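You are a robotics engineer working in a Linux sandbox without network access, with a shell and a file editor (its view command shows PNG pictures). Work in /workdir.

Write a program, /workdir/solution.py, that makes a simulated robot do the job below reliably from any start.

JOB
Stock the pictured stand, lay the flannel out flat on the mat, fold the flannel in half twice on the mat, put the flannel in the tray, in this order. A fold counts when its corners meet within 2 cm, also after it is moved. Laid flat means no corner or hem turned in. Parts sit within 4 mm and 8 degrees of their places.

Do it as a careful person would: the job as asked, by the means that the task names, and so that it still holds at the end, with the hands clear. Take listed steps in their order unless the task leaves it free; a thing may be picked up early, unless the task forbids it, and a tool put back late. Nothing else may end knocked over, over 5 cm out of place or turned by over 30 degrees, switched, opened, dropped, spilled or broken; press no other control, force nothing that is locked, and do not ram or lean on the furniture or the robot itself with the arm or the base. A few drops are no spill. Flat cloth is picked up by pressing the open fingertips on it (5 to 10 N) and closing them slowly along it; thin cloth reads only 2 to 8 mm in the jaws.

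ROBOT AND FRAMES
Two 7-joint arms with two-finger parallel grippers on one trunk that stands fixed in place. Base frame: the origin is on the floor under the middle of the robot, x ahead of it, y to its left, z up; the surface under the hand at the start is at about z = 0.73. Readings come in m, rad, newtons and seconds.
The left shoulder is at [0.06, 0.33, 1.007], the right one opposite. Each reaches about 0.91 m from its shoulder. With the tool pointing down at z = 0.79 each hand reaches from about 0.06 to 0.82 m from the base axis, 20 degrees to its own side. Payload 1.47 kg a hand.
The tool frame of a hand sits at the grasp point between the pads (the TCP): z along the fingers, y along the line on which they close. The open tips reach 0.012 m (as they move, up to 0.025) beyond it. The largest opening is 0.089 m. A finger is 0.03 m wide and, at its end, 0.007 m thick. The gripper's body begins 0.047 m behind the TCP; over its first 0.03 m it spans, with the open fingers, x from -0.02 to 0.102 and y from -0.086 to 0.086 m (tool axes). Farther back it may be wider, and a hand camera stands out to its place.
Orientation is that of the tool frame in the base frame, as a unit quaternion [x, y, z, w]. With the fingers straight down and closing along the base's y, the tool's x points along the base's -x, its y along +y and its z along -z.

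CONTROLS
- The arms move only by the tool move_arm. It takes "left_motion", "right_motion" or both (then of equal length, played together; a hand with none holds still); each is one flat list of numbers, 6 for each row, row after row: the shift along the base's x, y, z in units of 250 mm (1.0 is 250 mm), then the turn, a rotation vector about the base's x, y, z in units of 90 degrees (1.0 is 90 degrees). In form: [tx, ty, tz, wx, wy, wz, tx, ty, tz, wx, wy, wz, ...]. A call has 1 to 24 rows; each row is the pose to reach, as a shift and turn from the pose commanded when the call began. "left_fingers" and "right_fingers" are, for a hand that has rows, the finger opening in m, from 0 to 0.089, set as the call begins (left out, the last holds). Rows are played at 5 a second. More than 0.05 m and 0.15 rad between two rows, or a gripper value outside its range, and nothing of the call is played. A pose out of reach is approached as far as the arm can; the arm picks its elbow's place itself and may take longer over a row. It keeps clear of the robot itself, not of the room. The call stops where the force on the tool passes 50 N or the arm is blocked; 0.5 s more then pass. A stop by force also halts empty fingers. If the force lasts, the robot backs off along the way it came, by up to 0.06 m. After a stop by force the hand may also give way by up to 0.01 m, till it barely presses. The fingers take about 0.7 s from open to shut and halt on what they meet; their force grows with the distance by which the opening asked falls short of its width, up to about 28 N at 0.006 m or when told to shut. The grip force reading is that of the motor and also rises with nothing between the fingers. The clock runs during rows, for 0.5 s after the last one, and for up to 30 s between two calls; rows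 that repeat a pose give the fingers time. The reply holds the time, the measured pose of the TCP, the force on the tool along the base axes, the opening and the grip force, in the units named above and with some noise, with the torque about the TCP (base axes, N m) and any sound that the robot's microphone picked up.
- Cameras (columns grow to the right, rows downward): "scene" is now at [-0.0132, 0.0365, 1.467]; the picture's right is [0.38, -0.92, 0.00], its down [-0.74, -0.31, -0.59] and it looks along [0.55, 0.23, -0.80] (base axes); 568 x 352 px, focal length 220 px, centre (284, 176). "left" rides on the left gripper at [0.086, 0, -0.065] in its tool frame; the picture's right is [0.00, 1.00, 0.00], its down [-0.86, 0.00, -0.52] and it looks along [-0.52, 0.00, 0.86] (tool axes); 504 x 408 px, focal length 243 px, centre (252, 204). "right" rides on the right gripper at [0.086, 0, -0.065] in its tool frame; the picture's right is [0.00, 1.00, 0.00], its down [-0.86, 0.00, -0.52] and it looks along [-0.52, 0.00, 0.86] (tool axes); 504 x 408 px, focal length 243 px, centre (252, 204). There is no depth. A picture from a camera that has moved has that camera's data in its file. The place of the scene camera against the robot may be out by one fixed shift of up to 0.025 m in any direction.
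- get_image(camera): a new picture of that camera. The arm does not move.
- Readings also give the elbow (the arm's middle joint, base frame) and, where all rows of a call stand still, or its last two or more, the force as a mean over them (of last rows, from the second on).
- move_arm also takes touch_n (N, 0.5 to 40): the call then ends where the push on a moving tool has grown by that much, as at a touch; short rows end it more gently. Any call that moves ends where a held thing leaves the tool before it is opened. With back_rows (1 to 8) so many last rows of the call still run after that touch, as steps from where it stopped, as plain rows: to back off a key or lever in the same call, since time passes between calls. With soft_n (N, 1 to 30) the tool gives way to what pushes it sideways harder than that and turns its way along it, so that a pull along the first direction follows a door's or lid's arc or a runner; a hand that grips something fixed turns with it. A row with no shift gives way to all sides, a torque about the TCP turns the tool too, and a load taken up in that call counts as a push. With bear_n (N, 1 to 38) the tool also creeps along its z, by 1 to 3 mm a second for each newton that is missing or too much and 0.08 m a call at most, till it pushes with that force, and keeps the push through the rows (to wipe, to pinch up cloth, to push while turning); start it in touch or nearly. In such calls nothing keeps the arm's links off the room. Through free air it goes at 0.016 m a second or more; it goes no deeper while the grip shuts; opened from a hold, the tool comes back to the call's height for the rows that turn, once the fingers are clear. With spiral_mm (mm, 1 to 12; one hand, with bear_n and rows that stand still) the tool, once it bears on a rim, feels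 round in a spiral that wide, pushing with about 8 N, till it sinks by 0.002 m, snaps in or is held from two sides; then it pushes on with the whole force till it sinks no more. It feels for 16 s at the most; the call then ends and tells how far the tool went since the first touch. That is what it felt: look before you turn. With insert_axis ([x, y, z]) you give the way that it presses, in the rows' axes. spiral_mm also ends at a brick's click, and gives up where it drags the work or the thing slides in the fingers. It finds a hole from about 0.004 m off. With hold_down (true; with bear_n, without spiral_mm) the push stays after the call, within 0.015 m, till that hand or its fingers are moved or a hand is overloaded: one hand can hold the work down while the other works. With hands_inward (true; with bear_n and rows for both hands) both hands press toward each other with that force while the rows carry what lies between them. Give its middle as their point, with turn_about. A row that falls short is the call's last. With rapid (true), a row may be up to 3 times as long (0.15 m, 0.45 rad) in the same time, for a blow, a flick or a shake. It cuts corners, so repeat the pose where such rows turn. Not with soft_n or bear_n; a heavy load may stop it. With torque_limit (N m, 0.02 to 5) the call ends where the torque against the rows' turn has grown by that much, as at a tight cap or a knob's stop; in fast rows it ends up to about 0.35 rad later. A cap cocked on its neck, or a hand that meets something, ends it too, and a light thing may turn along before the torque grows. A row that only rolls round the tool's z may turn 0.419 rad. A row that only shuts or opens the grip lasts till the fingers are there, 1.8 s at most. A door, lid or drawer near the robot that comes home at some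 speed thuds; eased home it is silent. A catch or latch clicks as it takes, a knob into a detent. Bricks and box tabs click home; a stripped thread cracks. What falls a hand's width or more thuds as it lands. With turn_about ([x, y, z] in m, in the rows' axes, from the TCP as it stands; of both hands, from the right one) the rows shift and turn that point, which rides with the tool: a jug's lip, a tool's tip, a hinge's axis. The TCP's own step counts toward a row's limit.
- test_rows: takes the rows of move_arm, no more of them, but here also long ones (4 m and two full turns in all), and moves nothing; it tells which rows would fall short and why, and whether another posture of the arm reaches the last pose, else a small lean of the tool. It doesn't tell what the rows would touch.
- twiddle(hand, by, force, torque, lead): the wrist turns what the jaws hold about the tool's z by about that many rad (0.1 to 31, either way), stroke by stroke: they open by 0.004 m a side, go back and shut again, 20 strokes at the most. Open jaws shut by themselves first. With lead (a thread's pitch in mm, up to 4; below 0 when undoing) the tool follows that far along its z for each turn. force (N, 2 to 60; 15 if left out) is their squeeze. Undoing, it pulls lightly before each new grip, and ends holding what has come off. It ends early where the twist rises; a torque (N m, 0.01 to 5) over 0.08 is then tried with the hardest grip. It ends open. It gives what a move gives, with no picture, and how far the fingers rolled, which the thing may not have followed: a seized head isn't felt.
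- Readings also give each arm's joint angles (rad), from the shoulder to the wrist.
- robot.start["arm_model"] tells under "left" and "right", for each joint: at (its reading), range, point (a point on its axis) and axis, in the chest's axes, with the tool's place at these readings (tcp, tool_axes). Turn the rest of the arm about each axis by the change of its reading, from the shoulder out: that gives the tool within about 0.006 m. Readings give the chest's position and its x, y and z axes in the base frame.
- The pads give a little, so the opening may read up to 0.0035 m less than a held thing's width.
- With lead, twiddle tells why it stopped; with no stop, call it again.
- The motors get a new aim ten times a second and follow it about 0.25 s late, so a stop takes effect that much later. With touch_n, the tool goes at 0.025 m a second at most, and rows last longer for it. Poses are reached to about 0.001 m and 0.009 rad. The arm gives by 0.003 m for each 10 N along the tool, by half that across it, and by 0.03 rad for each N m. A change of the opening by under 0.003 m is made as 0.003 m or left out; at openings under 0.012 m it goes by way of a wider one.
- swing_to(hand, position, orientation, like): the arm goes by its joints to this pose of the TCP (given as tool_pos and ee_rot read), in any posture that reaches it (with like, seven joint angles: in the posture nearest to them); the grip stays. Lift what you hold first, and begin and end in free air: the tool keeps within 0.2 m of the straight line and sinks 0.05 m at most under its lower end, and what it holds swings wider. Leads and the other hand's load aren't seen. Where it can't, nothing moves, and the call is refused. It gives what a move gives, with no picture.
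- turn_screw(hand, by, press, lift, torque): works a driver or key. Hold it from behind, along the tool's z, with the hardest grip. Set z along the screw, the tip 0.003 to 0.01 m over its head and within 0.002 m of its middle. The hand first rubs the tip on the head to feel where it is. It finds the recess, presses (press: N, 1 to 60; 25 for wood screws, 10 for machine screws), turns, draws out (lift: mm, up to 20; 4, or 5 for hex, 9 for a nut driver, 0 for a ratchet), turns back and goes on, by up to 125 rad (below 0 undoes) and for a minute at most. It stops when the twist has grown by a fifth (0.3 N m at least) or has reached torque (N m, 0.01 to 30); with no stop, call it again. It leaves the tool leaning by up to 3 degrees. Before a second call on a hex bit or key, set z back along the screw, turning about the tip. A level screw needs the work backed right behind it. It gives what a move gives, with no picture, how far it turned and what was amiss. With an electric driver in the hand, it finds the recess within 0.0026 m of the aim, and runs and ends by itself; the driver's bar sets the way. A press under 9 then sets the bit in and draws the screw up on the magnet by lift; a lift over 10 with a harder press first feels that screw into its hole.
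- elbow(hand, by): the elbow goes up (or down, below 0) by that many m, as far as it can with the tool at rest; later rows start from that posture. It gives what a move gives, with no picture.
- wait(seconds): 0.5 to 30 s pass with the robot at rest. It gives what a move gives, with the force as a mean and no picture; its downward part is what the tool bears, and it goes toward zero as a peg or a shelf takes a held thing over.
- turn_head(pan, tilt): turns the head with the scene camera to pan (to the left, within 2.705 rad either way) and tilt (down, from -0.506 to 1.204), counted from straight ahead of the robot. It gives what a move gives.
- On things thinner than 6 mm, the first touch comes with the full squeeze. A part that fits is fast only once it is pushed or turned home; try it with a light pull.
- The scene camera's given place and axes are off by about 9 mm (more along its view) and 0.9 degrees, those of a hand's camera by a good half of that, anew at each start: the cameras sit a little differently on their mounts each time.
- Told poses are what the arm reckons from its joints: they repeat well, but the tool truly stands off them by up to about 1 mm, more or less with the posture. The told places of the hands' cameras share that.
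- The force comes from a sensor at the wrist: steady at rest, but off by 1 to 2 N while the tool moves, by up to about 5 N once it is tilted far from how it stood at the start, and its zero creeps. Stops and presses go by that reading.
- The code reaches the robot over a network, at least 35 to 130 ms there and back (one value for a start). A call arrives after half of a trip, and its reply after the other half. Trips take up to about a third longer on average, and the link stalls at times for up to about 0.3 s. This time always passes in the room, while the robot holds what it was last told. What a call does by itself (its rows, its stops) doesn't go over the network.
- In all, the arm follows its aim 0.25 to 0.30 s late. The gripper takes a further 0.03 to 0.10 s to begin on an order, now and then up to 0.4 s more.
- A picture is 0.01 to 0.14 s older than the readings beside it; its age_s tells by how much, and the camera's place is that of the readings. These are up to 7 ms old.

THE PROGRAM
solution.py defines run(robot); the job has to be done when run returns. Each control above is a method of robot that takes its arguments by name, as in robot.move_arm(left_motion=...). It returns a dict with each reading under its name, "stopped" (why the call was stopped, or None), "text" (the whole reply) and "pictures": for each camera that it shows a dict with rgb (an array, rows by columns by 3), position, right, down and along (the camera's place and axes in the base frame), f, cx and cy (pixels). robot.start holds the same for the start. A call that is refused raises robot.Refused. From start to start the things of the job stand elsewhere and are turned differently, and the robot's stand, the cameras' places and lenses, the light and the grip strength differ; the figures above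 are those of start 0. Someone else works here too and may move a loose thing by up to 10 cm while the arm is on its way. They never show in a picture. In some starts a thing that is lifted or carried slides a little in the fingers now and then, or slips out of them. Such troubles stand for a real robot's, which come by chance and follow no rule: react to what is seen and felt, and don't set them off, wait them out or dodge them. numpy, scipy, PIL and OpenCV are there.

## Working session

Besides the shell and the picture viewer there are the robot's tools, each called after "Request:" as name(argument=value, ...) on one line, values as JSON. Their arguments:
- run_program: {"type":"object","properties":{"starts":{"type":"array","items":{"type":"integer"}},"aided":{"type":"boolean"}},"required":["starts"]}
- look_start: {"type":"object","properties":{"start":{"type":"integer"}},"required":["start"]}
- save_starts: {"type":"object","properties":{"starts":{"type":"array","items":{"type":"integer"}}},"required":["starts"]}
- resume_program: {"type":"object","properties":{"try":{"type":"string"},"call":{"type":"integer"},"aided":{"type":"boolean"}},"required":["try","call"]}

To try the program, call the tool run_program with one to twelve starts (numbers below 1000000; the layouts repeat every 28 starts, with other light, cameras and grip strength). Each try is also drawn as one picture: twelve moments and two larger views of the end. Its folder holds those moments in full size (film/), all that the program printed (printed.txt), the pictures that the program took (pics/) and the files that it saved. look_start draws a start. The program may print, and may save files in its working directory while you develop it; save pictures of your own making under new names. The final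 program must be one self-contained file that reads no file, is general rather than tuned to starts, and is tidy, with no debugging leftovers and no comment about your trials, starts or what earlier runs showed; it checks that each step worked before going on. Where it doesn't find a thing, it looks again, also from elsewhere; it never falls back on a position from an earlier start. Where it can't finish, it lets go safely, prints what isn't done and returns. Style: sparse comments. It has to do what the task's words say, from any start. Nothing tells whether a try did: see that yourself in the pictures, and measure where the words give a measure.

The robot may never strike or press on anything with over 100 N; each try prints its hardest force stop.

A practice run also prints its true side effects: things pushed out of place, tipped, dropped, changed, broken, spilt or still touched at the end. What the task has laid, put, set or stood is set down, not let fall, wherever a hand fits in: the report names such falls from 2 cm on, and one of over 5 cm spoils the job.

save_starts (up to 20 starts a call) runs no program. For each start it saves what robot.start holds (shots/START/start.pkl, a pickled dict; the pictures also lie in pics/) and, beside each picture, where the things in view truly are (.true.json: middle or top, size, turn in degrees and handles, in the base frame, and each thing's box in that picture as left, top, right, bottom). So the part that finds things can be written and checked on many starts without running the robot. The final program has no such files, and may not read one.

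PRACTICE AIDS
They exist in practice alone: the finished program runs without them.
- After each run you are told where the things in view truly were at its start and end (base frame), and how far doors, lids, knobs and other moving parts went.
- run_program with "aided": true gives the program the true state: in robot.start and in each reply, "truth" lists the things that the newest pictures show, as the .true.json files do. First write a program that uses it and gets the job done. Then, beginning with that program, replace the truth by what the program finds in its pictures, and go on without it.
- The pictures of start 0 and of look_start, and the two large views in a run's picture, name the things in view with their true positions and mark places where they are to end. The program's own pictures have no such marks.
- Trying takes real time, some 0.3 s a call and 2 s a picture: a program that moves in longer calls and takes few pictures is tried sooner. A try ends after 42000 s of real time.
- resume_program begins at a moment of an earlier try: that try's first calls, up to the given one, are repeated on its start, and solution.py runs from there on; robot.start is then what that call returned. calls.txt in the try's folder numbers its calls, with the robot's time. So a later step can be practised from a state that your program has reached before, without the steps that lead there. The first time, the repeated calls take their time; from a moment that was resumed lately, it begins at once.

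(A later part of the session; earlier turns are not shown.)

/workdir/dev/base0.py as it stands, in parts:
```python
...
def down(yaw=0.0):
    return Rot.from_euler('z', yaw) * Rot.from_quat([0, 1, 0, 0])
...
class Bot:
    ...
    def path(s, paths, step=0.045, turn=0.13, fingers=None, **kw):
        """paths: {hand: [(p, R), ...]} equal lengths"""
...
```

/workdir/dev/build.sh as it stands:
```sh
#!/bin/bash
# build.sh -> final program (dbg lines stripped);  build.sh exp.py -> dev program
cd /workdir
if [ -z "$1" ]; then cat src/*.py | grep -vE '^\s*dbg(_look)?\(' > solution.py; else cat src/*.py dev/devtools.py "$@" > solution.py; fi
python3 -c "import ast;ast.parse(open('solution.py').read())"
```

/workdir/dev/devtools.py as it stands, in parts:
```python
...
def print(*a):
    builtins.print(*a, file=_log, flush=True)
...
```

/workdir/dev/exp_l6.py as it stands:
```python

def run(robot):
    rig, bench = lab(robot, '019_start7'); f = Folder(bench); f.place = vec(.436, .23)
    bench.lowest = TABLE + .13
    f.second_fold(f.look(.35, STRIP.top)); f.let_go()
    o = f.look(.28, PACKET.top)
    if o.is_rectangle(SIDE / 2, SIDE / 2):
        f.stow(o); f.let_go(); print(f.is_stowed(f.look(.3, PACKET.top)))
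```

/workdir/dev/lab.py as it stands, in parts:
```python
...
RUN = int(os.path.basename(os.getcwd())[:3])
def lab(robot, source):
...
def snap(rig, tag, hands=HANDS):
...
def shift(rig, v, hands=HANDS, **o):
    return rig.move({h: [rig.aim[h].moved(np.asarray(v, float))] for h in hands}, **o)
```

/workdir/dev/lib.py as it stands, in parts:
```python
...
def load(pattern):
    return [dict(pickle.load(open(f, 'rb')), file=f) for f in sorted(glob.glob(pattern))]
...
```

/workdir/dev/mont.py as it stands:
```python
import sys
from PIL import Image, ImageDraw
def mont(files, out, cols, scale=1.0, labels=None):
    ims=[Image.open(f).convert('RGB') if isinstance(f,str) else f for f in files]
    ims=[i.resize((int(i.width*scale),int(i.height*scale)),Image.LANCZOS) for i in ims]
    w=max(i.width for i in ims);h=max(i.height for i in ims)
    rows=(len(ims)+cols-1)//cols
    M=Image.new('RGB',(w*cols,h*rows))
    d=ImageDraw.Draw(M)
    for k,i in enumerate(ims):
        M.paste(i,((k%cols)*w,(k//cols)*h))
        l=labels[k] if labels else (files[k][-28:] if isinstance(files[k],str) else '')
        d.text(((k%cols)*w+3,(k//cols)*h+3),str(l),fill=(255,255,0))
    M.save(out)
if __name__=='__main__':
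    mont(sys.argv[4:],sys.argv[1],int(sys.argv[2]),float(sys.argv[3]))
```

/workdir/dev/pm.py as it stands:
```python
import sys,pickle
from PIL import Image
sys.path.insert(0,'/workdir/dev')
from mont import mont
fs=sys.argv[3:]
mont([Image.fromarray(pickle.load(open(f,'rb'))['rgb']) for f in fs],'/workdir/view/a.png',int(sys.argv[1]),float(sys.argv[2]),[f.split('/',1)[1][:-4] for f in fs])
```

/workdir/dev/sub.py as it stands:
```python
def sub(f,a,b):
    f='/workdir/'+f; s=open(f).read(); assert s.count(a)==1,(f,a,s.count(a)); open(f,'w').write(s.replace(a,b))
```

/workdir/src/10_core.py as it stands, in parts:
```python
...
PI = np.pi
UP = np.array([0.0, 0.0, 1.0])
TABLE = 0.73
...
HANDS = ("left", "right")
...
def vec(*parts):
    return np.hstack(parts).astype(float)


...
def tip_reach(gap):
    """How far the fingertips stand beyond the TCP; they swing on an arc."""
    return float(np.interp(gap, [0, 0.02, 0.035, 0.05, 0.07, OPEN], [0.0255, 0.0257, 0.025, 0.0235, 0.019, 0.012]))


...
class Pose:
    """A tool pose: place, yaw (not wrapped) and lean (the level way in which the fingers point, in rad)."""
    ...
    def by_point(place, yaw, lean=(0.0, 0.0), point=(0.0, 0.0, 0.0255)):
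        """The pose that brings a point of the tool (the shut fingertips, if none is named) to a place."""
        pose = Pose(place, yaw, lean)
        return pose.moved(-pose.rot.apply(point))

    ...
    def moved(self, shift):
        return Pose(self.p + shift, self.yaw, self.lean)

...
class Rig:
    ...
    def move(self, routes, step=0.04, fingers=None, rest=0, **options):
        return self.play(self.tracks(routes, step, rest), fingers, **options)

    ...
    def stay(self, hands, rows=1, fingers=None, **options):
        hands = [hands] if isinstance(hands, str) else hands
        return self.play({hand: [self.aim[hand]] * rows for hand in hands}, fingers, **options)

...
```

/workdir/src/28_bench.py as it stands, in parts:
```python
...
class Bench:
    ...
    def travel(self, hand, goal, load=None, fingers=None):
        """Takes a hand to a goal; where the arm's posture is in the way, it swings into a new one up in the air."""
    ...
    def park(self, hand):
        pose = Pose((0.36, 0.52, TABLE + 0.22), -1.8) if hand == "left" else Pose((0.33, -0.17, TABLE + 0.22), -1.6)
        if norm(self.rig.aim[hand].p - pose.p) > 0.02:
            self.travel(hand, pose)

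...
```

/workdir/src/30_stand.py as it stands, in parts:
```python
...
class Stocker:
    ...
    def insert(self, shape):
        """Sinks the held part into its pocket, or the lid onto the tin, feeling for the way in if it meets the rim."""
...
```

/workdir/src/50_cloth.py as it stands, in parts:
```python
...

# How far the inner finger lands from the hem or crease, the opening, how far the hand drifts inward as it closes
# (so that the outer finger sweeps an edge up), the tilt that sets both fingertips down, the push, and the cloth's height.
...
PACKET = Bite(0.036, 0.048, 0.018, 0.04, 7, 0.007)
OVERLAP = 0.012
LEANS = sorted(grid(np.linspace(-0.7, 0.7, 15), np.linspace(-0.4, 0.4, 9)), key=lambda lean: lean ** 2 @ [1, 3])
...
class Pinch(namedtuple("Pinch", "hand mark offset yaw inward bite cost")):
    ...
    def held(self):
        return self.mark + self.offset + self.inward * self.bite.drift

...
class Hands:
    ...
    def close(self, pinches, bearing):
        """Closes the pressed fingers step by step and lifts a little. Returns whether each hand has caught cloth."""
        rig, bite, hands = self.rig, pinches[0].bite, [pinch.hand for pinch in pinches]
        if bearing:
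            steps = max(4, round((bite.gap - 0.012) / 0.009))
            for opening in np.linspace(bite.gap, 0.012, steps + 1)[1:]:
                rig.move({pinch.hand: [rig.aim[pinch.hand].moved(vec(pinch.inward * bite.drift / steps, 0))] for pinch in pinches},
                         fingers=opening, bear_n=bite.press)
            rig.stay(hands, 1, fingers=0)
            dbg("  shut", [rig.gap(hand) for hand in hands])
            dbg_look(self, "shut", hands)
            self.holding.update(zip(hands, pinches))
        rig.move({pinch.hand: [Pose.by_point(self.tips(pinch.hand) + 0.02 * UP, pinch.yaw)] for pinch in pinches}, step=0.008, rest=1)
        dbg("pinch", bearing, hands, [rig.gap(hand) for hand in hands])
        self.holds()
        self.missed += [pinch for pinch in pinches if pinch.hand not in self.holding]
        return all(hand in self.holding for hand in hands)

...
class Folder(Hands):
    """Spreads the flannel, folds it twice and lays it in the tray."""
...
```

```bash
cd /workdir; for r in 030 031; do echo == $r; grep -vE "^(wall)" runs/${r}_start7/log.txt | sed -E 's/Mx[-0-9.]+ //g' | cut -c1-200; done; grep -E " t=" runs/030_start7/trace.txt | sed -E 's/ J\[[^]]*\]//g' | cut -c1-230 | sed -n 10,13p
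```

```text
== 030
c12     t291 l [437.1 302.8   0.7] F7.1 g12.0 | r [438.1 157.6   2. ] F7.9 g11.5 top 0.751 PAIRS 11 24 own 590,147,1 293,152,4 282,151,1 576,167,1
s0      t297 r [438.8 158.    1.8] F7.8 g3.6 top 0.752 PAIRS 11 25 own 589,148,2 293,152,4 282,152,1 575,169,1
s1      t298 r [438.8 158.    1.8] F7.8 g3.6 top 0.752 PAIRS 11 25 own 589,148,2 293,152,4 282,152,1 575,169,1
     N 14.2 4.6 0.0044
s2      t300 r [438.8 158.    1.8] F7.8 g3.6 top 0.752 PAIRS 11 25 own 589,148,2 293,152,4 282,152,1 575,169,1
     N 15.6 4.9 0.0044
s3      t301 r [438.8 158.    1.8] F7.8 g3.6 top 0.752 PAIRS 11 25 own 589,148,2 293,152,4 282,152,1 575,169,1
     N 15.0 4.4 0.0044
s4      t302 r [438.8 158.    1.8] F7.8 g3.6 top 0.752 PAIRS 11 25 own 589,148,2 293,152,4 282,152,1 575,169,1
     N 15.5 5.3 0.0044
s5      t303 r [438.8 158.    1.8] F7.8 g3.6 top 0.752 PAIRS 11 25 own 589,148,2 293,152,4 282,152,1 575,169,1
     N 15.2 4.8 0.0044
up0     t304 l [435.  302.6  17.3] F-0.1 g4.4 | r [436.6 155.3  16.3] F0.0 g2.7 top 0.765 PAIRS 12 24 own 586,148,2 291,153,4 279,153,1 574,169,1
up1     t306 l [435.2 302.9  48. ] F-0.2 g4.4 | r [435.8 155.2  45.8] F0.2 g2.7 top 0.795 PAIRS 11 25 own 574,150,1 302,156,4 291,156,1 562,172,1
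up2     t308 l [435.4 303.1  97.6] F0.0 g4.4 | r [436.8 155.9  96.2] F0.1 g2.7 top 0.845 PAIRS 11 29 own 534,149,1 345,154,3 334,154,1 518,173,1
up3     t310 l [435.2 302.8 177.9] F-0.2 g4.4 | r [436.2 155.4 175.6] F0.3 g2.7 op 0.925 ALL 67 own 456,152,25 425,158,28 416,189,1 463,209,6
wait    t314 l [435.2 302.8 177.7] F-0.1 g4.4 | r [436.3 155.5 176.3] F0.1 g2.7 op 0.925 ALL 70 own 456,151,26 423,157,29 416,189,1 463,209,6
== 031
c12     t291 l [438.1 302.6   0.7] F6.5 g11.1 | r [437.9 157.7   1.9] F8.1 g12.0 top 0.752 PAIRS 11 25 own 590,146,1 292,154,4 281,154,1 573,165,1
s0      t293 r [439.3 157.5   1.6] F7.6 g4.4 top 0.752 PAIRS 13 23 own 588,147,1 294,153,4 281,154,1 573,165,1
s1      t294 r [439.3 157.5   1.6] F7.5 g4.4 top 0.752 PAIRS 13 23 own 588,147,1 294,153,4 281,154,1 573,165,1
     N 3.7 3.8 0.0057
s2      t295 r [439.3 157.5   1.6] F7.5 g4.4 top 0.752 PAIRS 13 23 own 588,147,1 294,153,4 281,154,1 573,165,1
     N 2.6 4.3 0.0057
s3      t296 r [439.3 157.5   1.6] F7.5 g4.0 top 0.752 PAIRS 13 23 own 588,147,1 294,153,4 281,154,1 573,165,1
     N 3.5 4.6 0.0057
s4      t297 r [439.3 157.5   1.6] F7.5 g4.0 top 0.752 PAIRS 13 23 own 588,147,1 294,153,4 281,154,1 573,165,1
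     N 2.7 4.2 0.0057
s5      t298 r [439.3 157.5   1.6] F7.5 g4.0 top 0.752 PAIRS 13 23 own 588,147,1 294,153,4 281,154,1 573,165,1
     N 2.8 4.4 0.0057
up0     t300 l [435.8 302.9  17.5] F-0.1 g5.7 | r [437.1 155.2  15.9] F0.0 g5.3 top 0.765 PAIRS 12 24 own 586,146,3 292,153,4 280,154,1 572,166,1
up1     t302 l [435.9 303.1  48. ] F-0.1 g5.7 | r [436.4 155.7  46.4] F0.1 g5.3 top 0.794 PAIRS 12 23 own 577,150,3 299,157,4 287,158,1 564,169,1
up2     t303 l [435.4 303.1  91.4] F-0.4 g5.7 | r [436.8 155.9  91. ] F0.5 g5.3 top 0.837 PAIRS 13 23 own 553,170,4 320,178,4 307,179,1 540,189,1
up3     t306 l [435.6 302.7 171.8] F-0.2 g5.7 | r [437.1 155.5 171.4] F0.3 g5.3 top 0.917 PAIRS 23 25 own 471,232,1 383,221,1 366,239,1 453,247,1
wait    t309 l [435.5 302.6 171.7] F-0.2 g5.7 | r [436.8 155.6 171. ] F0.2 g5.3 top 0.916 PAIRS 23 25 own 471,232,1 383,221,1 366,239,1 453,247,1
13 run move_arm t=291.4 {'left_fingers': 0.012, 'right_fingers': 0.012, 'bear_n': 8} | l [0.437, 0.3028, 0.7563] F[0.4, -0.8, 7.1] g0.012/0.6 | r [0.438, 0.1573, 0.7576] F[0.1, 0.4, 7.9] g0.0115/1.0 
16 shift<run move_arm t=297.2 {'left_fingers': 0.0, 'right_fingers': 0.0} | l [0.4371, 0.3027, 0.756] F[0.8, -0.2, 6.1] g0.0044/14.6 | r [0.4386, 0.1576, 0.7573] F[0.4, -0.1, 7.8] g0.0036/4.8 
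18 run wait t=298.4 {'seconds': 0.5} 
20 run wait t=299.5 {'seconds': 0.5} 
```

```bash
cd /workdir; for d in 019_start0 019_start10 019_start6 019_start60 019_start7; do echo == $d; awk '/second_fold|stow|fold</{c=1} c' runs/$d/trace.txt | grep -E "fingers': 0.0\}|carry<(fold|stow)" | sed -E 's/ J\[[^]]*\]//g; s/\[[-0-9., ]*\] F\[[^]]*\]//g; s/move_arm//' | cut -c1-150 | tail -12; done; python3 - <<'EOF'
import pickle, cv2, numpy as np, glob
fs=[sorted(glob.glob('/workdir/runs/030_start7/p*right_dbg%s.pkl'%t))[0] for t in ('c12','s0','up0','up1','up2','up3')]+[sorted(glob.glob('/workdir/runs/031_start7/p*right_dbg%s.pkl'%t))[0] for t in ('c12','s0','up0','up1')]
ims=[]
for f in fs:
    im=pickle.load(open(f,'rb'))['rgb'][190:320,207:297].astype(np.float32)/255
    im=(np.clip(im*1.3,0,1)**0.45*255).astype(np.uint8)
    im=cv2.resize(im,None,fx=3.6,fy=3.4,interpolation=cv2.INTER_CUBIC); cv2.putText(im,f[14:17]+f[35:],(4,14),0,.45,(255,255,0),1); ims.append(im)
cv2.imwrite('/workdir/view/a.png',np.vstack([np.hstack(ims[:5]),np.hstack(ims[5:])])[...,::-1])
EOF
```

```text
== 019_start0
180 carry<fold<first_fold  t=299.2 {} | l  g0.002/27.7 | r  g0.0023/27.8 
183 carry<fold<first_fold  t=302.4 {} | l  g0.002/27.4 | r  g0.0023/28.2 
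207 take<<genexpr><take_both  t=339.6 {'right_fingers': 0.0} | r  g0.006/16.0 
219 take<<genexpr><take_both  t=359.6 {'left_fingers': 0.0} | l  g0.004/8.9 
221 carry<fold<second_fold  t=363.9 {} | l  g0.0029/6.3 | r  g0.006/16.5 
224 carry<fold<second_fold  t=366.9 {} | l  g0.0029/6.0 | r  g0.006/15.5 
252 take<<genexpr><take_both  t=412.1 {'right_fingers': 0.0} | r  g0.0085/12.9 
264 take<<genexpr><take_both  t=428.6 {'left_fingers': 0.0} | l  g0.0044/27.9 
266 carry<stow<run  t=435.4 {} | l  g0.004/28.5 | r  g0.0052/3.7 
267 carry<stow<run  t=436.8 {} | l  g0.004/27.5 | r  g0.0052/3.7 
270 carry<stow<run  t=442.6 {} | l  g0.004/27.7 | r  g0.0052/3.8 
== 019_start10
188 carry<fold<first_fold  t=333.3 {} | l  g0.0028/10.8 | r  g0.0032/11.4 
191 carry<fold<first_fold  t=336.7 {} | l  g0.0028/10.6 | r  g0.0032/11.2 
215 take<<genexpr><take_both  t=374.9 {'right_fingers': 0.0} | r  g0.012/27.7 
227 take<<genexpr><take_both  t=391.8 {'left_fingers': 0.0} | l  g0.0108/28.6 
229 carry<fold<second_fold  t=396.9 {} | l  g0.0112/28.2 | r  g0.012/27.8 
232 carry<fold<second_fold  t=400.0 {} | l  g0.0108/28.4 | r  g0.012/27.9 
260 take<<genexpr><take_both  t=442.9 {'right_fingers': 0.0} | r  g0.0028/27.7 
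272 take<<genexpr><take_both  t=459.9 {'left_fingers': 0.0} | l  g0.0124/28.0 
274 carry<stow<run  t=466.9 {} | l  g0.0044/17.3 | r  g0.0028/27.7 
275 carry<stow<run  t=468.4 {} | l  g0.0044/17.8 | r  g0.0028/28.4 
278 carry<stow<run  t=474.2 {} | l  g0.0044/17.5 | r  g0.0028/27.9 
== 019_start6
161 carry<fold<first_fold  t=265.9 {} | l  g0.0029/9.4 | r  g0.0029/8.0 
164 carry<fold<first_fold  t=269.1 {} | l  g0.0029/9.5 | r  g0.0029/8.1 
188 take<<genexpr><take_both  t=308.5 {'right_fingers': 0.0} | r  g0.004/7.2 
200 take<<genexpr><take_both  t=325.3 {'left_fingers': 0.0} | l  g0.004/27.9 
202 carry<fold<second_fold  t=329.7 {} | l  g0.004/27.5 | r  g0.0035/6.9 
205 carry<fold<second_fold  t=332.6 {} | l  g0.004/27.6 | r  g0.0035/6.9 
233 take<<genexpr><take_both  t=375.1 {'right_fingers': 0.0} | r  g0.0044/27.6 
245 take<<genexpr><take_both  t=391.0 {'left_fingers': 0.0} | l  g0.004/28.8 
247 carry<stow<run  t=397.8 {} | l  g0.004/27.5 | r  g0.004/28.0 
248 carry<stow<run  t=399.2 {} | l  g0.004/28.3 | r  g0.004/28.1 
251 carry<stow<run  t=404.7 {} | l  g0.004/27.8 | r  g0.004/28.4 
== 019_start60
209 carry<fold<first_fold  t=361.1 {} | l  g0.0029/8.0 | r  g0.0029/3.9 
212 carry<fold<first_fold  t=364.3 {} | l  g0.0029/8.4 | r  g0.0029/3.8 
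236 take<<genexpr><take_both  t=405.6 {'right_fingers': 0.0} | r  g0.0031/4.5 
248 take<<genexpr><take_both  t=421.2 {'left_fingers': 0.0} | l  g0.0108/26.2 
250 carry<fold<second_fold  t=425.8 {} | l  g0.0108/26.4 | r  g0.0031/5.0 
253 carry<fold<second_fold  t=428.8 {} | l  g0.0108/26.1 | r  g0.0031/4.7 
281 take<<genexpr><take_both  t=470.2 {'right_fingers': 0.0} | r  g0.0096/27.7 
293 take<<genexpr><take_both  t=486.8 {'left_fingers': 0.0} | l  g0.0127/25.8 
295 carry<stow<run  t=493.8 {} | l  g0.012/23.1 | r  g0.0036/27.8 
296 carry<stow<run  t=494.9 {} | l  g0.012/22.9 | r  g0.0036/28.0 
299 carry<stow<run  t=500.6 {} | l  g0.012/23.2 | r  g0.0036/28.0 
== 019_start7
156 carry<fold<first_fold  t=273.8 {} | l  g0.0027/11.3 | r  g0.0027/8.8 
159 carry<fold<first_fold  t=277.0 {} | l  g0.0027/11.4 | r  g0.0027/7.9 
183 take<<genexpr><take_both  t=318.8 {'right_fingers': 0.0} | r  g0.0063/11.5 
```

View /workdir/view/a.png

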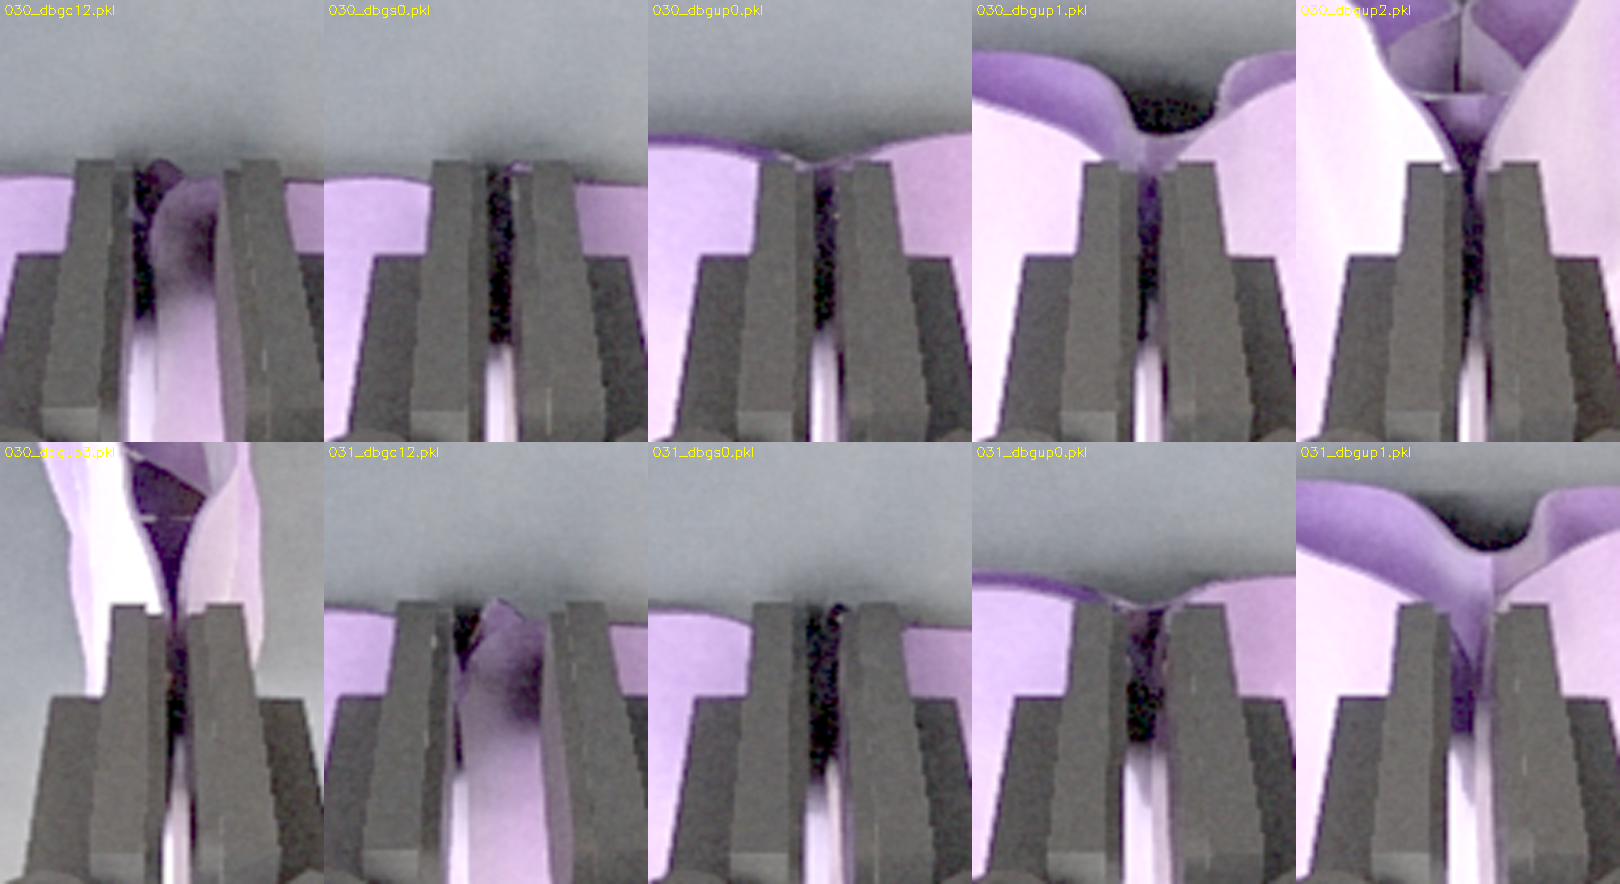

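```bash
cd /workdir; cat > dev/exp_l7.py <<'EOF'

def run(robot):
    rig, bench = lab(robot, '019_start7'); f = Folder(bench); f.place = vec(.436, .23)
    gap, gathered, lift = {32: (.052, .026, .004), 33: (.072, .036, .008)}[RUN]
    yaws = {'left': -PI / 2, 'right': -1.5 * PI}; ys = {'left': .303, 'right': .1556}
    pose = lambda h, z: Pose.by_point((.436, ys[h], z), yaws[h])
    bench.park('left')
    for h in HANDS[::-1]: bench.travel(h, pose(h, TABLE + .03), fingers=gap)
    rig.move({h: [pose(h, TABLE + .005 - .0255 + tip_reach(gap))] for h in HANDS}, step=.012, rest=1)
    rig.stay(HANDS, 7, bear_n=8)
    for opening in np.linspace(gap, gathered, 4)[1:]: rig.stay(HANDS, 1, fingers=opening, bear_n=8)
    snap(rig, 'c12', ['right'])
    shift(rig, [0, 0, lift + .0024], rest=1); snap(rig, 'off', ['right'])
    rig.stay(HANDS, 1, fingers=.012); snap(rig, 'c13', ['right'])
    rig.stay(HANDS, 1, fingers=0); snap(rig, 's0'); print('     N', rig.now['left_finger_force'], rig.now['right_finger_force'])
    for k, up in enumerate((.02, .03, .125)):
        shift(rig, up * UP, step=.018, rest=1); snap(rig, 'up%d' % k)
EOF
cat > dev/cu.py <<'EOF'
"""cu.py hand tags runs...: bright close-ups between the jaws"""
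import pickle, cv2, numpy as np, glob, sys
rows=[]; tags=sys.argv[2].split(',')
for r in sys.argv[3:]:
    ims=[]
    for t in tags:
        fs=sorted(glob.glob('/workdir/runs/%s*/p*%s_dbg%s.pkl'%(r,sys.argv[1],t.split(':')[0]))); k=int(t.split(':')[1]) if ':' in t else 0
        im=pickle.load(open(fs[k],'rb'))['rgb'][190:330,202:302].astype(np.float32)/255 if len(fs)>k else np.zeros((140,100,3))
        im=(np.clip(im*1.3,0,1)**0.5*255).astype(np.uint8); w=min(300,1600//len(tags))
        im=cv2.resize(im,(w,int(w*1.3)),interpolation=cv2.INTER_CUBIC); cv2.putText(im,r+' '+t,(4,14),0,.45,(255,255,0),1); ims.append(im)
    rows.append(np.hstack(ims))
cv2.imwrite('/workdir/view/a.png',np.vstack(rows)[...,::-1])
EOF
dev/build.sh dev/lab.py dev/exp_l7.py
```

```text
(no output)
```

Request:
resume_program(try="023_start7", call=166, aided=true)

```text
start 7: the program ran to its end; ended at 308 s after 29 calls; force stops 0; side effects: purple cloth is still touched; picture: runs/032_start7/film.png
truly, at the start (base frame, m): polishing stand middle [0.51, 0.739, 0.751], turned 68.0 degrees; wax tin middle [0.3, 0.522, 0.753], turned -128.0 degrees; buffing block middle [0.368, 0.649, 0.759], turned 68.0 degrees; rouge bar middle [0.317, 0.787, 0.741], turned -180.0 degrees; wax tin lid middle [0.258, 0.658, 0.745], turned -88.0 degrees; flannel middle [0.499, 0.251, 0.748], its own corners [[0.364, 0.293, 0.731], [0.414, 0.239, 0.731], [0.568, 0.157, 0.731], [0.56, 0.377, 0.731]], 32% lying open; mat top [0.45, 0.295, 0.73], turned -90.0 degrees; cloth tray top [0.398, -0.06, 0.734], turned -72.0 degrees; polishing board middle [0.425, 0.64, 0.735], turned -90.0 degrees; tray middle [0.398, -0.06, 0.741], turned -72.0 degrees
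truly, at the end (base frame, m): polishing stand middle [0.51, 0.739, 0.751], turned 68.0 degrees; wax tin middle [0.3, 0.522, 0.753], turned -128.0 degrees; buffing block middle [0.368, 0.649, 0.759], turned 68.0 degrees; rouge bar middle [0.317, 0.787, 0.741], turned -180.0 degrees; wax tin lid middle [0.258, 0.658, 0.745], turned -88.0 degrees; flannel middle [0.435, 0.227, 0.837], its own corners [[0.456, 0.147, 0.76], [0.417, 0.15, 0.764], [0.431, 0.149, 0.755], [0.439, 0.166, 0.773]], 8% lying open; mat top [0.45, 0.295, 0.73], turned -90.0 degrees; cloth tray top [0.395, -0.06, 0.734], turned -82.0 degrees; tray middle [0.395, -0.06, 0.741], turned -82.0 degrees; leaflet middle [0.782, 0.401, 0.863], turned -94.0 degrees; polishing board middle [0.425, 0.64, 0.735], turned -90.0 degrees
```

Request:
resume_program(try="023_start7", call=166, aided=true)

```text
start 7: the program ran to its end; ended at 300 s after 29 calls; force stops 0; side effects: purple cloth is still touched; picture: runs/033_start7/film.png
truly, at the start (base frame, m): polishing stand middle [0.51, 0.739, 0.751], turned 68.0 degrees; wax tin middle [0.3, 0.522, 0.753], turned -128.0 degrees; buffing block middle [0.368, 0.649, 0.759], turned 68.0 degrees; rouge bar middle [0.317, 0.787, 0.741], turned -180.0 degrees; wax tin lid middle [0.258, 0.658, 0.745], turned -88.0 degrees; flannel middle [0.499, 0.251, 0.748], its own corners [[0.364, 0.293, 0.731], [0.414, 0.239, 0.731], [0.568, 0.157, 0.731], [0.56, 0.377, 0.731]], 32% lying open; mat top [0.45, 0.295, 0.73], turned -90.0 degrees; cloth tray top [0.398, -0.06, 0.734], turned -72.0 degrees; polishing board middle [0.425, 0.64, 0.735], turned -90.0 degrees; tray middle [0.398, -0.06, 0.741], turned -72.0 degrees
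truly, at the end (base frame, m): polishing stand middle [0.51, 0.739, 0.751], turned 68.0 degrees; wax tin middle [0.3, 0.522, 0.753], turned -128.0 degrees; buffing block middle [0.368, 0.649, 0.759], turned 68.0 degrees; rouge bar middle [0.317, 0.787, 0.741], turned -180.0 degrees; wax tin lid middle [0.258, 0.658, 0.745], turned -88.0 degrees; flannel middle [0.438, 0.229, 0.842], its own corners [[0.457, 0.15, 0.776], [0.437, 0.152, 0.76], [0.452, 0.16, 0.741], [0.442, 0.166, 0.788]], 7% lying open; mat top [0.45, 0.295, 0.73], turned -90.0 degrees; cloth tray top [0.395, -0.06, 0.734], turned -82.0 degrees; tray middle [0.395, -0.06, 0.741], turned -82.0 degrees; leaflet middle [0.782, 0.401, 0.863], turned -94.0 degrees; polishing board middle [0.425, 0.64, 0.735], turned -90.0 degrees
```

```bash
cd /workdir; for r in 032 033; do echo == $r; grep -vE "^(wall)" runs/${r}_start7/log.txt | sed -E 's/Mx[-0-9.]+ //g' | cut -c1-200; done; python3 dev/cu.py right c12,off,c13,s0,up0,up1,up2 032 033
```

```text
== 032
c12     t290 r [437.8 158.1   2.1] F9.2 g23.9 top 0.75 PAIRS 8 26 own 594,147,1 289,152,4 282,150,1 575,165,1
off     t291 r [436.5 155.4   2.7] F1.6 g23.1 top 0.752 PAIRS 7 26 own 593,147,1 288,152,4 282,151,1 574,165,1
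c13     t297 r [435.8 155.3   3.1] F1.5 g10.7 top 0.751 PAIRS 8 27 own 590,143,1 293,147,4 286,145,1 572,163,1
s0      t303 l [435.9 303.    3.7] F0.0 g4.0 | r [435.9 155.5   3. ] F2.6 g3.2 top 0.751 PAIRS 7 25 own 588,145,1 292,147,4 286,145,1 571,164,1
     N 24.0 5.3
up0     t304 l [435.9 303.   24.2] F-0.1 g4.0 | r [435.6 155.3  22.3] F0.0 g3.2 top 0.772 PAIRS 8 25 own 583,146,1 294,149,4 287,147,1 567,165,1
up1     t306 l [436.1 303.2  53.7] F-0.2 g4.0 | r [436.2 155.3  52.5] F0.0 g3.2 top 0.802 PAIRS 8 25 own 568,146,1 310,149,4 303,148,1 551,165,1
up2     t308 l [435.9 303.1 178.7] F-0.1 g4.0 | r [435.9 155.5 177.2] F0.0 g3.2 top 0.927 ALL 41 own 457,147,30 416,150,34 430,149,25 438,166,43
== 033
c12     t290 r [438.4 157.9   2.2] F7.6 g36.3 top 0.752 PAIRS 8 26 own 591,149,1 294,153,4 287,151,1 572,167,1
off     t292 r [436.4 155.8   6.2] F0.2 g35.9 top 0.754 PAIRS 8 26 own 589,150,1 290,151,4 283,149,1 570,168,1
c13     t293 r [436.5 155.9   5.8] F0.6 g12.4 top 0.755 PAIRS 8 25 own 576,149,1 286,151,4 279,149,1 559,168,1
s0      t294 l [435.  302.3   7.3] F0.5 g6.1 | r [437.1 156.6   6.3] F1.6 g7.1 top 0.756 PAIRS 8 25 own 574,150,1 285,155,4 278,153,1 557,169,1
     N 16.8 21.2
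up0     t296 l [435.1 302.   27.3] F-0.3 g6.1 | r [436.7 155.7  25.6] F0.1 g6.7 top 0.776 PAIRS 9 25 own 567,150,1 287,156,4 279,154,1 550,168,1
up1     t297 l [434.9 302.5  56.9] F-0.1 g6.1 | r [436.7 155.3  55.5] F0.1 g6.7 top 0.806 PAIRS 9 25 own 550,150,1 302,156,4 294,154,1 533,169,1
up2     t300 l [434.9 302.7 182.3] F-0.1 g6.1 | r [436.1 155.4 180.3] F0.1 g6.7 top 0.931 ALL 48 own 455,150,46 435,152,30 449,160,11 440,166,58
```

View /workdir/view/a.png

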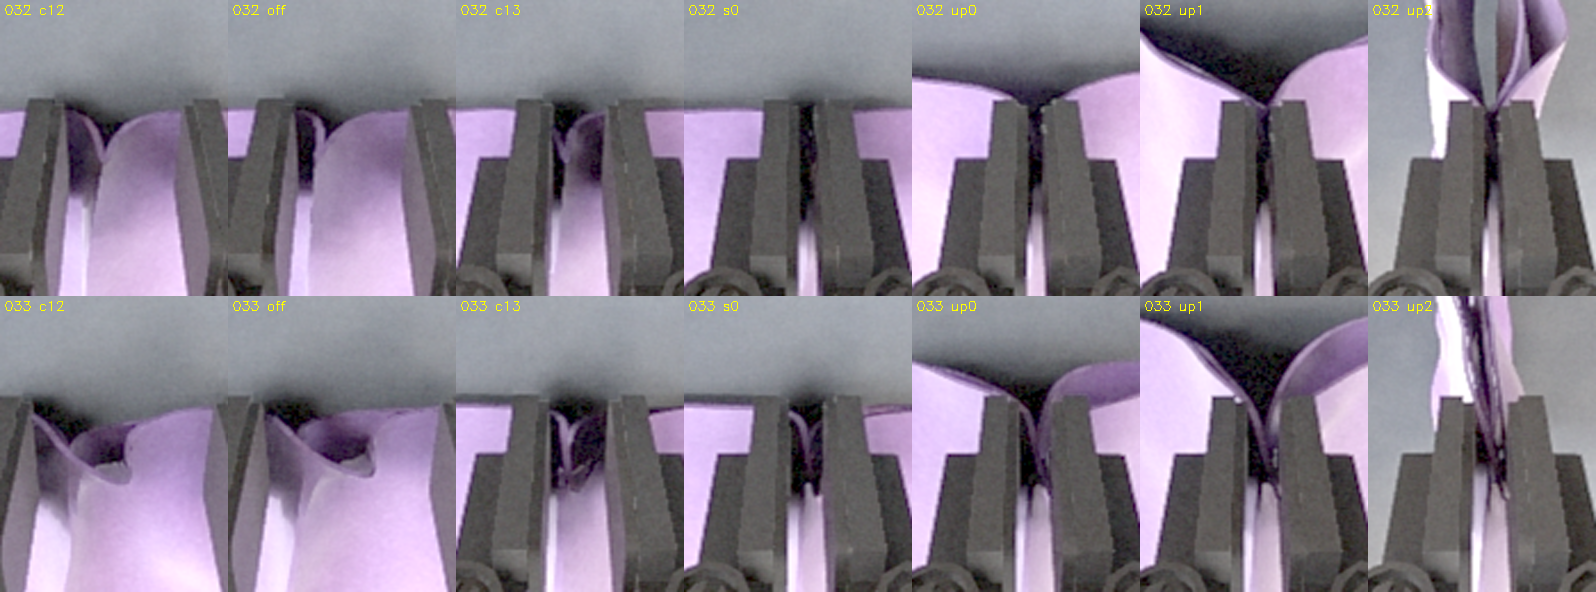

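```bash
cd /workdir; cat dev/t_plan.py; sed -n 1,49p dev/lib.py | grep -n "def "; python3 - <<'EOF'
import json,glob
for s in range(28):
    T={}
    for f in glob.glob('shots/%d/**/*.true.json'%s,recursive=True):
        d=json.load(open(f)); d=d if isinstance(d,list) else d.get('things',d)
        for t in d: T[t['name']]=t
    g=lambda n:(T[n].get('centre') or T[n].get('top'))[:2]+[round((T[n]['yaw']+45)%90-45)] if n in T else None
    print(s,'mat',g('mat')[:2],'tray',g('tray'),end=' |\n' if s%2 else ' | ')
EOF
```

```text
import sys; sys.path.insert(0,'/workdir/dev')
from t_cloth import *
import builtins, lib
class Box:
    def __init__(s, m, yaw, l, w): s.box = s.corners = np.array([m+turned(yaw).apply([x*l/2,y*w/2,0])[:2] for x,y in ((-1,1),(-1,-1),(1,-1),(1,1))])
    def nearest(s, a, b): return a
for s in map(int, sys.argv[1:] or range(28)):
    b=bench_of(s); b.wall=b[MAT].p[1]+.6; t0=time.time(); c=Clearer(b); out=['%2d'%s]
    tray=b[TRAY]; g=c.tray_goal(tray)
    if g: b.note(g)
    L=b[LEAFLET]; L=b.note(Thing(LEAFLET,L.p,turned(wrap(L.yaw,0,PI))))
    if b[MAT].inset(footprint(L)).max()>.003:
        turn=np.clip(-L.yaw,-.3,.3); b.note(shifted(L,.039*heading(L.yaw+turn/2),turn)); out.append('push')
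    st=b[STAND]; intr=b[MAT].inset(st.hull()).max()
    if intr>.02: b.note(shifted(st,(0,intr),0)); out.append('stand')
    f=Folder(b); spot=f.spot(SIDE,SIDE); t1=time.time()-t0; m,psi=spot; o=Box(m,psi,SIDE,SIDE); C=o.box
    out.append('spot %s %.2f in %.3f'%(np.round(m,3),psi,b[MAT].inset(C).min()))
    pair={'left':Pinch.across('left',C[0],unit(C[1]-C[0]),heading(psi),HEM,0),'right':Pinch.across('right',C[1],unit(C[0]-C[1]),heading(psi),HEM,0)}
    r,cost=f.routes(f.laying(pair,spot,.311),heading(psi)); out.append('lay %.2f'%cost)
    f.take_both=lambda *a: False; logs=[]
    f.fold.__func__.__globals__['dbg']=lambda *a: logs.append(a)
    def rep(n): _,costs,mid,way,ps=logs[-1]; out.append('%s %s %s %s'%(n,[float(x) for x in costs],mid.round(2),ps and [float(p[1]) for p in ps])); return mid,way
    f.first_fold(o); mid,way=rep('f1'); f.second_fold(Box(mid,wrap(angle_of(way)+PI/2,0,PI),SIDE,SIDE/2)); mid,way=rep('f2')
    Clearer.find_tray=lambda self: self.bench[TRAY]
    f.stow(Box(mid,wrap(angle_of(way),0,PI),SIDE/2,SIDE/2)); rep('st')
    builtins.print(' | '.join(out),'%.1f %.0fs'%(t1,time.time()-t0),flush=True)
9:def load(pattern):
11:def show(ims, cols, scale=1.0, labels=None, out='/workdir/view/a.png'):
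14:def overlay(view, things, half=60, zoom=3, centre=None, ):
22:def tilt_deg(t): return np.degrees(np.arccos(np.clip(t.axis[2], -1, 1)))
23:def yaw_deg(t): return np.degrees(angle_of(t.rot.apply([1, 0, 0])))
24:def layout(s):
31:def against_truth(t): return ""
33:def mount_of(run):
36:def views_of(run, pattern):
43:def true_thing(shape, truth):
46:def cloth_truth(): return ''
47:def corner_truth(p): return ''
48:def dbg(*a): pass
49:def dbg_look(*a): pass
0 mat [0.5, 0.245] tray [0.451, -0.131, -3] | 1 mat [0.45, 0.195] tray [0.414, -0.075, 23] |
2 mat [0.45, 0.195] tray [0.437, -0.099, 10] | 3 mat [0.45, 0.195] tray [0.372, -0.139, -6] |
4 mat [0.5, 0.245] tray [0.496, -0.039, -6] | 5 mat [0.45, 0.195] tray [0.405, -0.158, -27] |
6 mat [0.45, 0.195] tray [0.416, -0.117, -8] | 7 mat [0.45, 0.295] tray [0.398, -0.06, 18] |
8 mat [0.45, 0.245] tray [0.461, -0.056, -32] | 9 mat [0.45, 0.195] tray [0.412, -0.164, -2] |
10 mat [0.5, 0.295] tray [0.469, -0.051, 15] | 11 mat [0.45, 0.295] tray [0.47, 0.02, 10] |
12 mat [0.45, 0.195] tray [0.436, -0.072, 12] | 13 mat [0.45, 0.195] tray [0.4, -0.178, -2] |
14 mat [0.45, 0.245] tray [0.383, 0.001, -7] | 15 mat [0.45, 0.195] tray [0.368, -0.178, -7] |
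16 mat [0.45, 0.195] tray [0.403, -0.084, 17] | 17 mat [0.45, 0.195] tray [0.413, -0.128, -8] |
18 mat [0.45, 0.195] tray [0.469, -0.055, -18] | 19 mat [0.45, 0.295] tray [0.406, 0.061, -2] |
20 mat [0.45, 0.195] tray [0.433, -0.137, 2] | 21 mat [0.45, 0.195] tray [0.372, -0.045, -5] |
22 mat [0.45, 0.145] tray [0.42, -0.125, -11] | 23 mat [0.45, 0.195] tray [0.397, -0.074, 31] |
24 mat [0.45, 0.195] tray [0.419, -0.074, 16] | 25 mat [0.45, 0.195] tray [0.415, -0.053, -19] |
26 mat [0.45, 0.195] tray [0.403, -0.143, -25] | Traceback (most recent call last):
  File "<stdin>", line 8, in <module>
TypeError: 'NoneType' object is not subscriptable
```

```bash
cd /workdir; python3 - <<'EOF'
import sys; sys.path.insert(0,'dev')
from sub import sub
f='src/50_cloth.py'
s=open(f).read()
a=s.index('# How far the inner finger lands'); b=s.index('OVERLAP = ')
s=s[:a]+'''# depth: how far in from a hem or crease the cloth is held. gap, gathered: the openings between which the pressed fingers
# gather a ridge. drift: how far the hand moves inward meanwhile, so that the outer finger sweeps an edge up. tilt: sets
# both fingertips down. press: the push. rise: how far the hand lifts off before it shuts. top: the cloth's height.
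Bite = namedtuple("Bite", "depth gap gathered drift tilt press rise top")
HEM = Bite(0.034, 0.044, 0.012, 0.016, 0.02, 6, 0, 0.002)
SHEET = Bite(0.018, 0.036, 0.012, 0, 0, 6, 0, 0.002)
STRIP = Bite(0.018, 0.052, 0.026, 0, 0, 8, 0.0075, 0.004)
PACKET = Bite(0.036, 0.048, 0.012, 0.018, 0.04, 7, 0, 0.007)
'''+s[b:]
open(f,'w').write(s)
sub(f,'''            steps = max(4, round((bite.gap - 0.012) / 0.009))
            for opening in np.linspace(bite.gap, 0.012, steps + 1)[1:]:
''','''            steps = round((bite.gap - bite.gathered) / 0.008)
            for opening in np.linspace(bite.gap, bite.gathered, steps + 1)[1:]:
''')
sub(f,'''            rig.stay(hands, 1, fingers=0)
''','''            if bite.rise:
                rig.move({hand: [rig.aim[hand].moved(bite.rise * UP)] for hand in hands}, rest=1)
            rig.stay(hands, 1, fingers=0)
''')
EOF
dev/build.sh dev/lab.py dev/exp_l6.py
```

```text
(no output)
```

Request:
resume_program(try="023_start7", call=166, aided=true)

```text
start 7: the program ran to its end; ended at 376 s after 76 calls; force stops 0; side effects: none; picture: runs/034_start7/film.png
truly, at the start (base frame, m): polishing stand middle [0.51, 0.739, 0.751], turned 68.0 degrees; wax tin middle [0.3, 0.522, 0.753], turned -128.0 degrees; buffing block middle [0.368, 0.649, 0.759], turned 68.0 degrees; rouge bar middle [0.317, 0.787, 0.741], turned -180.0 degrees; wax tin lid middle [0.258, 0.658, 0.745], turned -88.0 degrees; flannel middle [0.499, 0.251, 0.748], its own corners [[0.364, 0.293, 0.731], [0.414, 0.239, 0.731], [0.568, 0.157, 0.731], [0.56, 0.377, 0.731]], 32% lying open; mat top [0.45, 0.295, 0.73], turned -90.0 degrees; cloth tray top [0.398, -0.06, 0.734], turned -72.0 degrees; polishing board middle [0.425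, 0.64, 0.735], turned -90.0 degrees; tray middle [0.398, -0.06, 0.741], turned -72.0 degrees
truly, at the end (base frame, m): polishing stand middle [0.51, 0.739, 0.751], turned 68.0 degrees; wax tin middle [0.3, 0.522, 0.753], turned -128.0 degrees; buffing block middle [0.368, 0.649, 0.759], turned 68.0 degrees; rouge bar middle [0.317, 0.787, 0.741], turned -180.0 degrees; wax tin lid middle [0.258, 0.658, 0.745], turned -88.0 degrees; flannel middle [0.409, -0.053, 0.738], its own corners [[0.507, -0.113, 0.742], [0.501, -0.107, 0.737], [0.505, -0.113, 0.74], [0.484, -0.101, 0.738]], 26% lying open; mat top [0.45, 0.295, 0.73], turned -90.0 degrees; cloth tray top [0.395, -0.06, 0.734], turned -82.0 degrees; tray middle [0.395, -0.06, 0.741], turned -82.0 degrees; polishing board middle [0.425, 0.64, 0.735], turned -90.0 degrees
```

```bash
cd /workdir; r=034; grep -vE "^(wall|unmoved|outline 0.52|  shut)" runs/${r}_start7/log.txt | cut -c1-220; python3 dev/pm.py 5 0.65 runs/${r}_start7/p*dbg*.pkl $(ls runs/${r}_start7/p*view_of.pkl | tail -n +2)
```

```text
plan [np.float64(0.04)] [0.4045 0.2207] [-1. -0.] [(array([0.4362, 0.3152]), np.float64(-1.57)), (array([0.4362, 0.1436]), np.float64(-4.71))]
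shut open 0.47 top 0.754 PAIRS 10 25 own 588,147,1 294,147,4 285,146,1 571,166,1 [] []
pinch True ['left', 'right'] [0.004, 0.0027]
high open 0.07 top 0.943 ALL 33 own 595,129,53 566,138,51 578,138,41 570,145,68 [array([0.5685, 0.2941, 0.9185]), array([0.5677, 0.1479, 0.9218])] [0.004, 0.0027]
down open 0.24 top 0.76 ALL 40 own 490,135,15 456,151,1 486,140,4 468,148,3 [array([0.3395, 0.2944, 0.7403]), array([0.3401, 0.1482, 0.7421])] [0.0044, 0.0027]
outline 0.267 uneven 245.7 [0.1768 0.176 ] open 0.27 top 0.752 ALL 41 own 499,140,15 463,153,1 493,144,3 474,151,3
tray 0.6339013160468558 [[ 1.3 -0.3 -0. ] t0.0/0 y-0.2]
plan [np.float64(0.0)] [ 0.3963 -0.0603] [-0.9907 -0.1359] [(array([0.3195, 0.3041]), np.float64(-1.52)), (array([0.3278, 0.1275]), np.float64(-4.67))]
shut open 0.23 top 0.755 ALL 40 own 504,147,14 468,158,1 499,150,3 480,156,3 [] []
pinch True ['left', 'right'] [0.0053, 0.0032]
high open 0.07 top 0.925 ALL 39 own 595,-106,30 559,-94,22 579,-104,21 571,-99,45 [array([0.548 , 0.0377, 0.9011]), array([ 0.5687, -0.1132,  0.9016])] [0.0053, 0.0032]
tray from above 0.5557829378555345 [[ 1.  -1.2 -0. ] t0.0/0 y0.5]
down open 0.23 top 0.77 ALL 27 own 507,-114,11 500,-108,7 504,-114,10 483,-101,8 [array([0.3385, 0.0086, 0.7461]), array([ 0.3592, -0.1417,  0.7456])] [0.0053, 0.0032]
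outline 0.262 uneven 247.3 [0.1779 0.1718] open 0.26 top 0.756 ALL 26 own 507,-113,12 501,-107,7 505,-113,10 484,-101,8
tray at last 0.5989304369493003 [[ 0.7 -0.1 -0. ] t0.0/0 y-0.2] 0.008473649511144127
True
```

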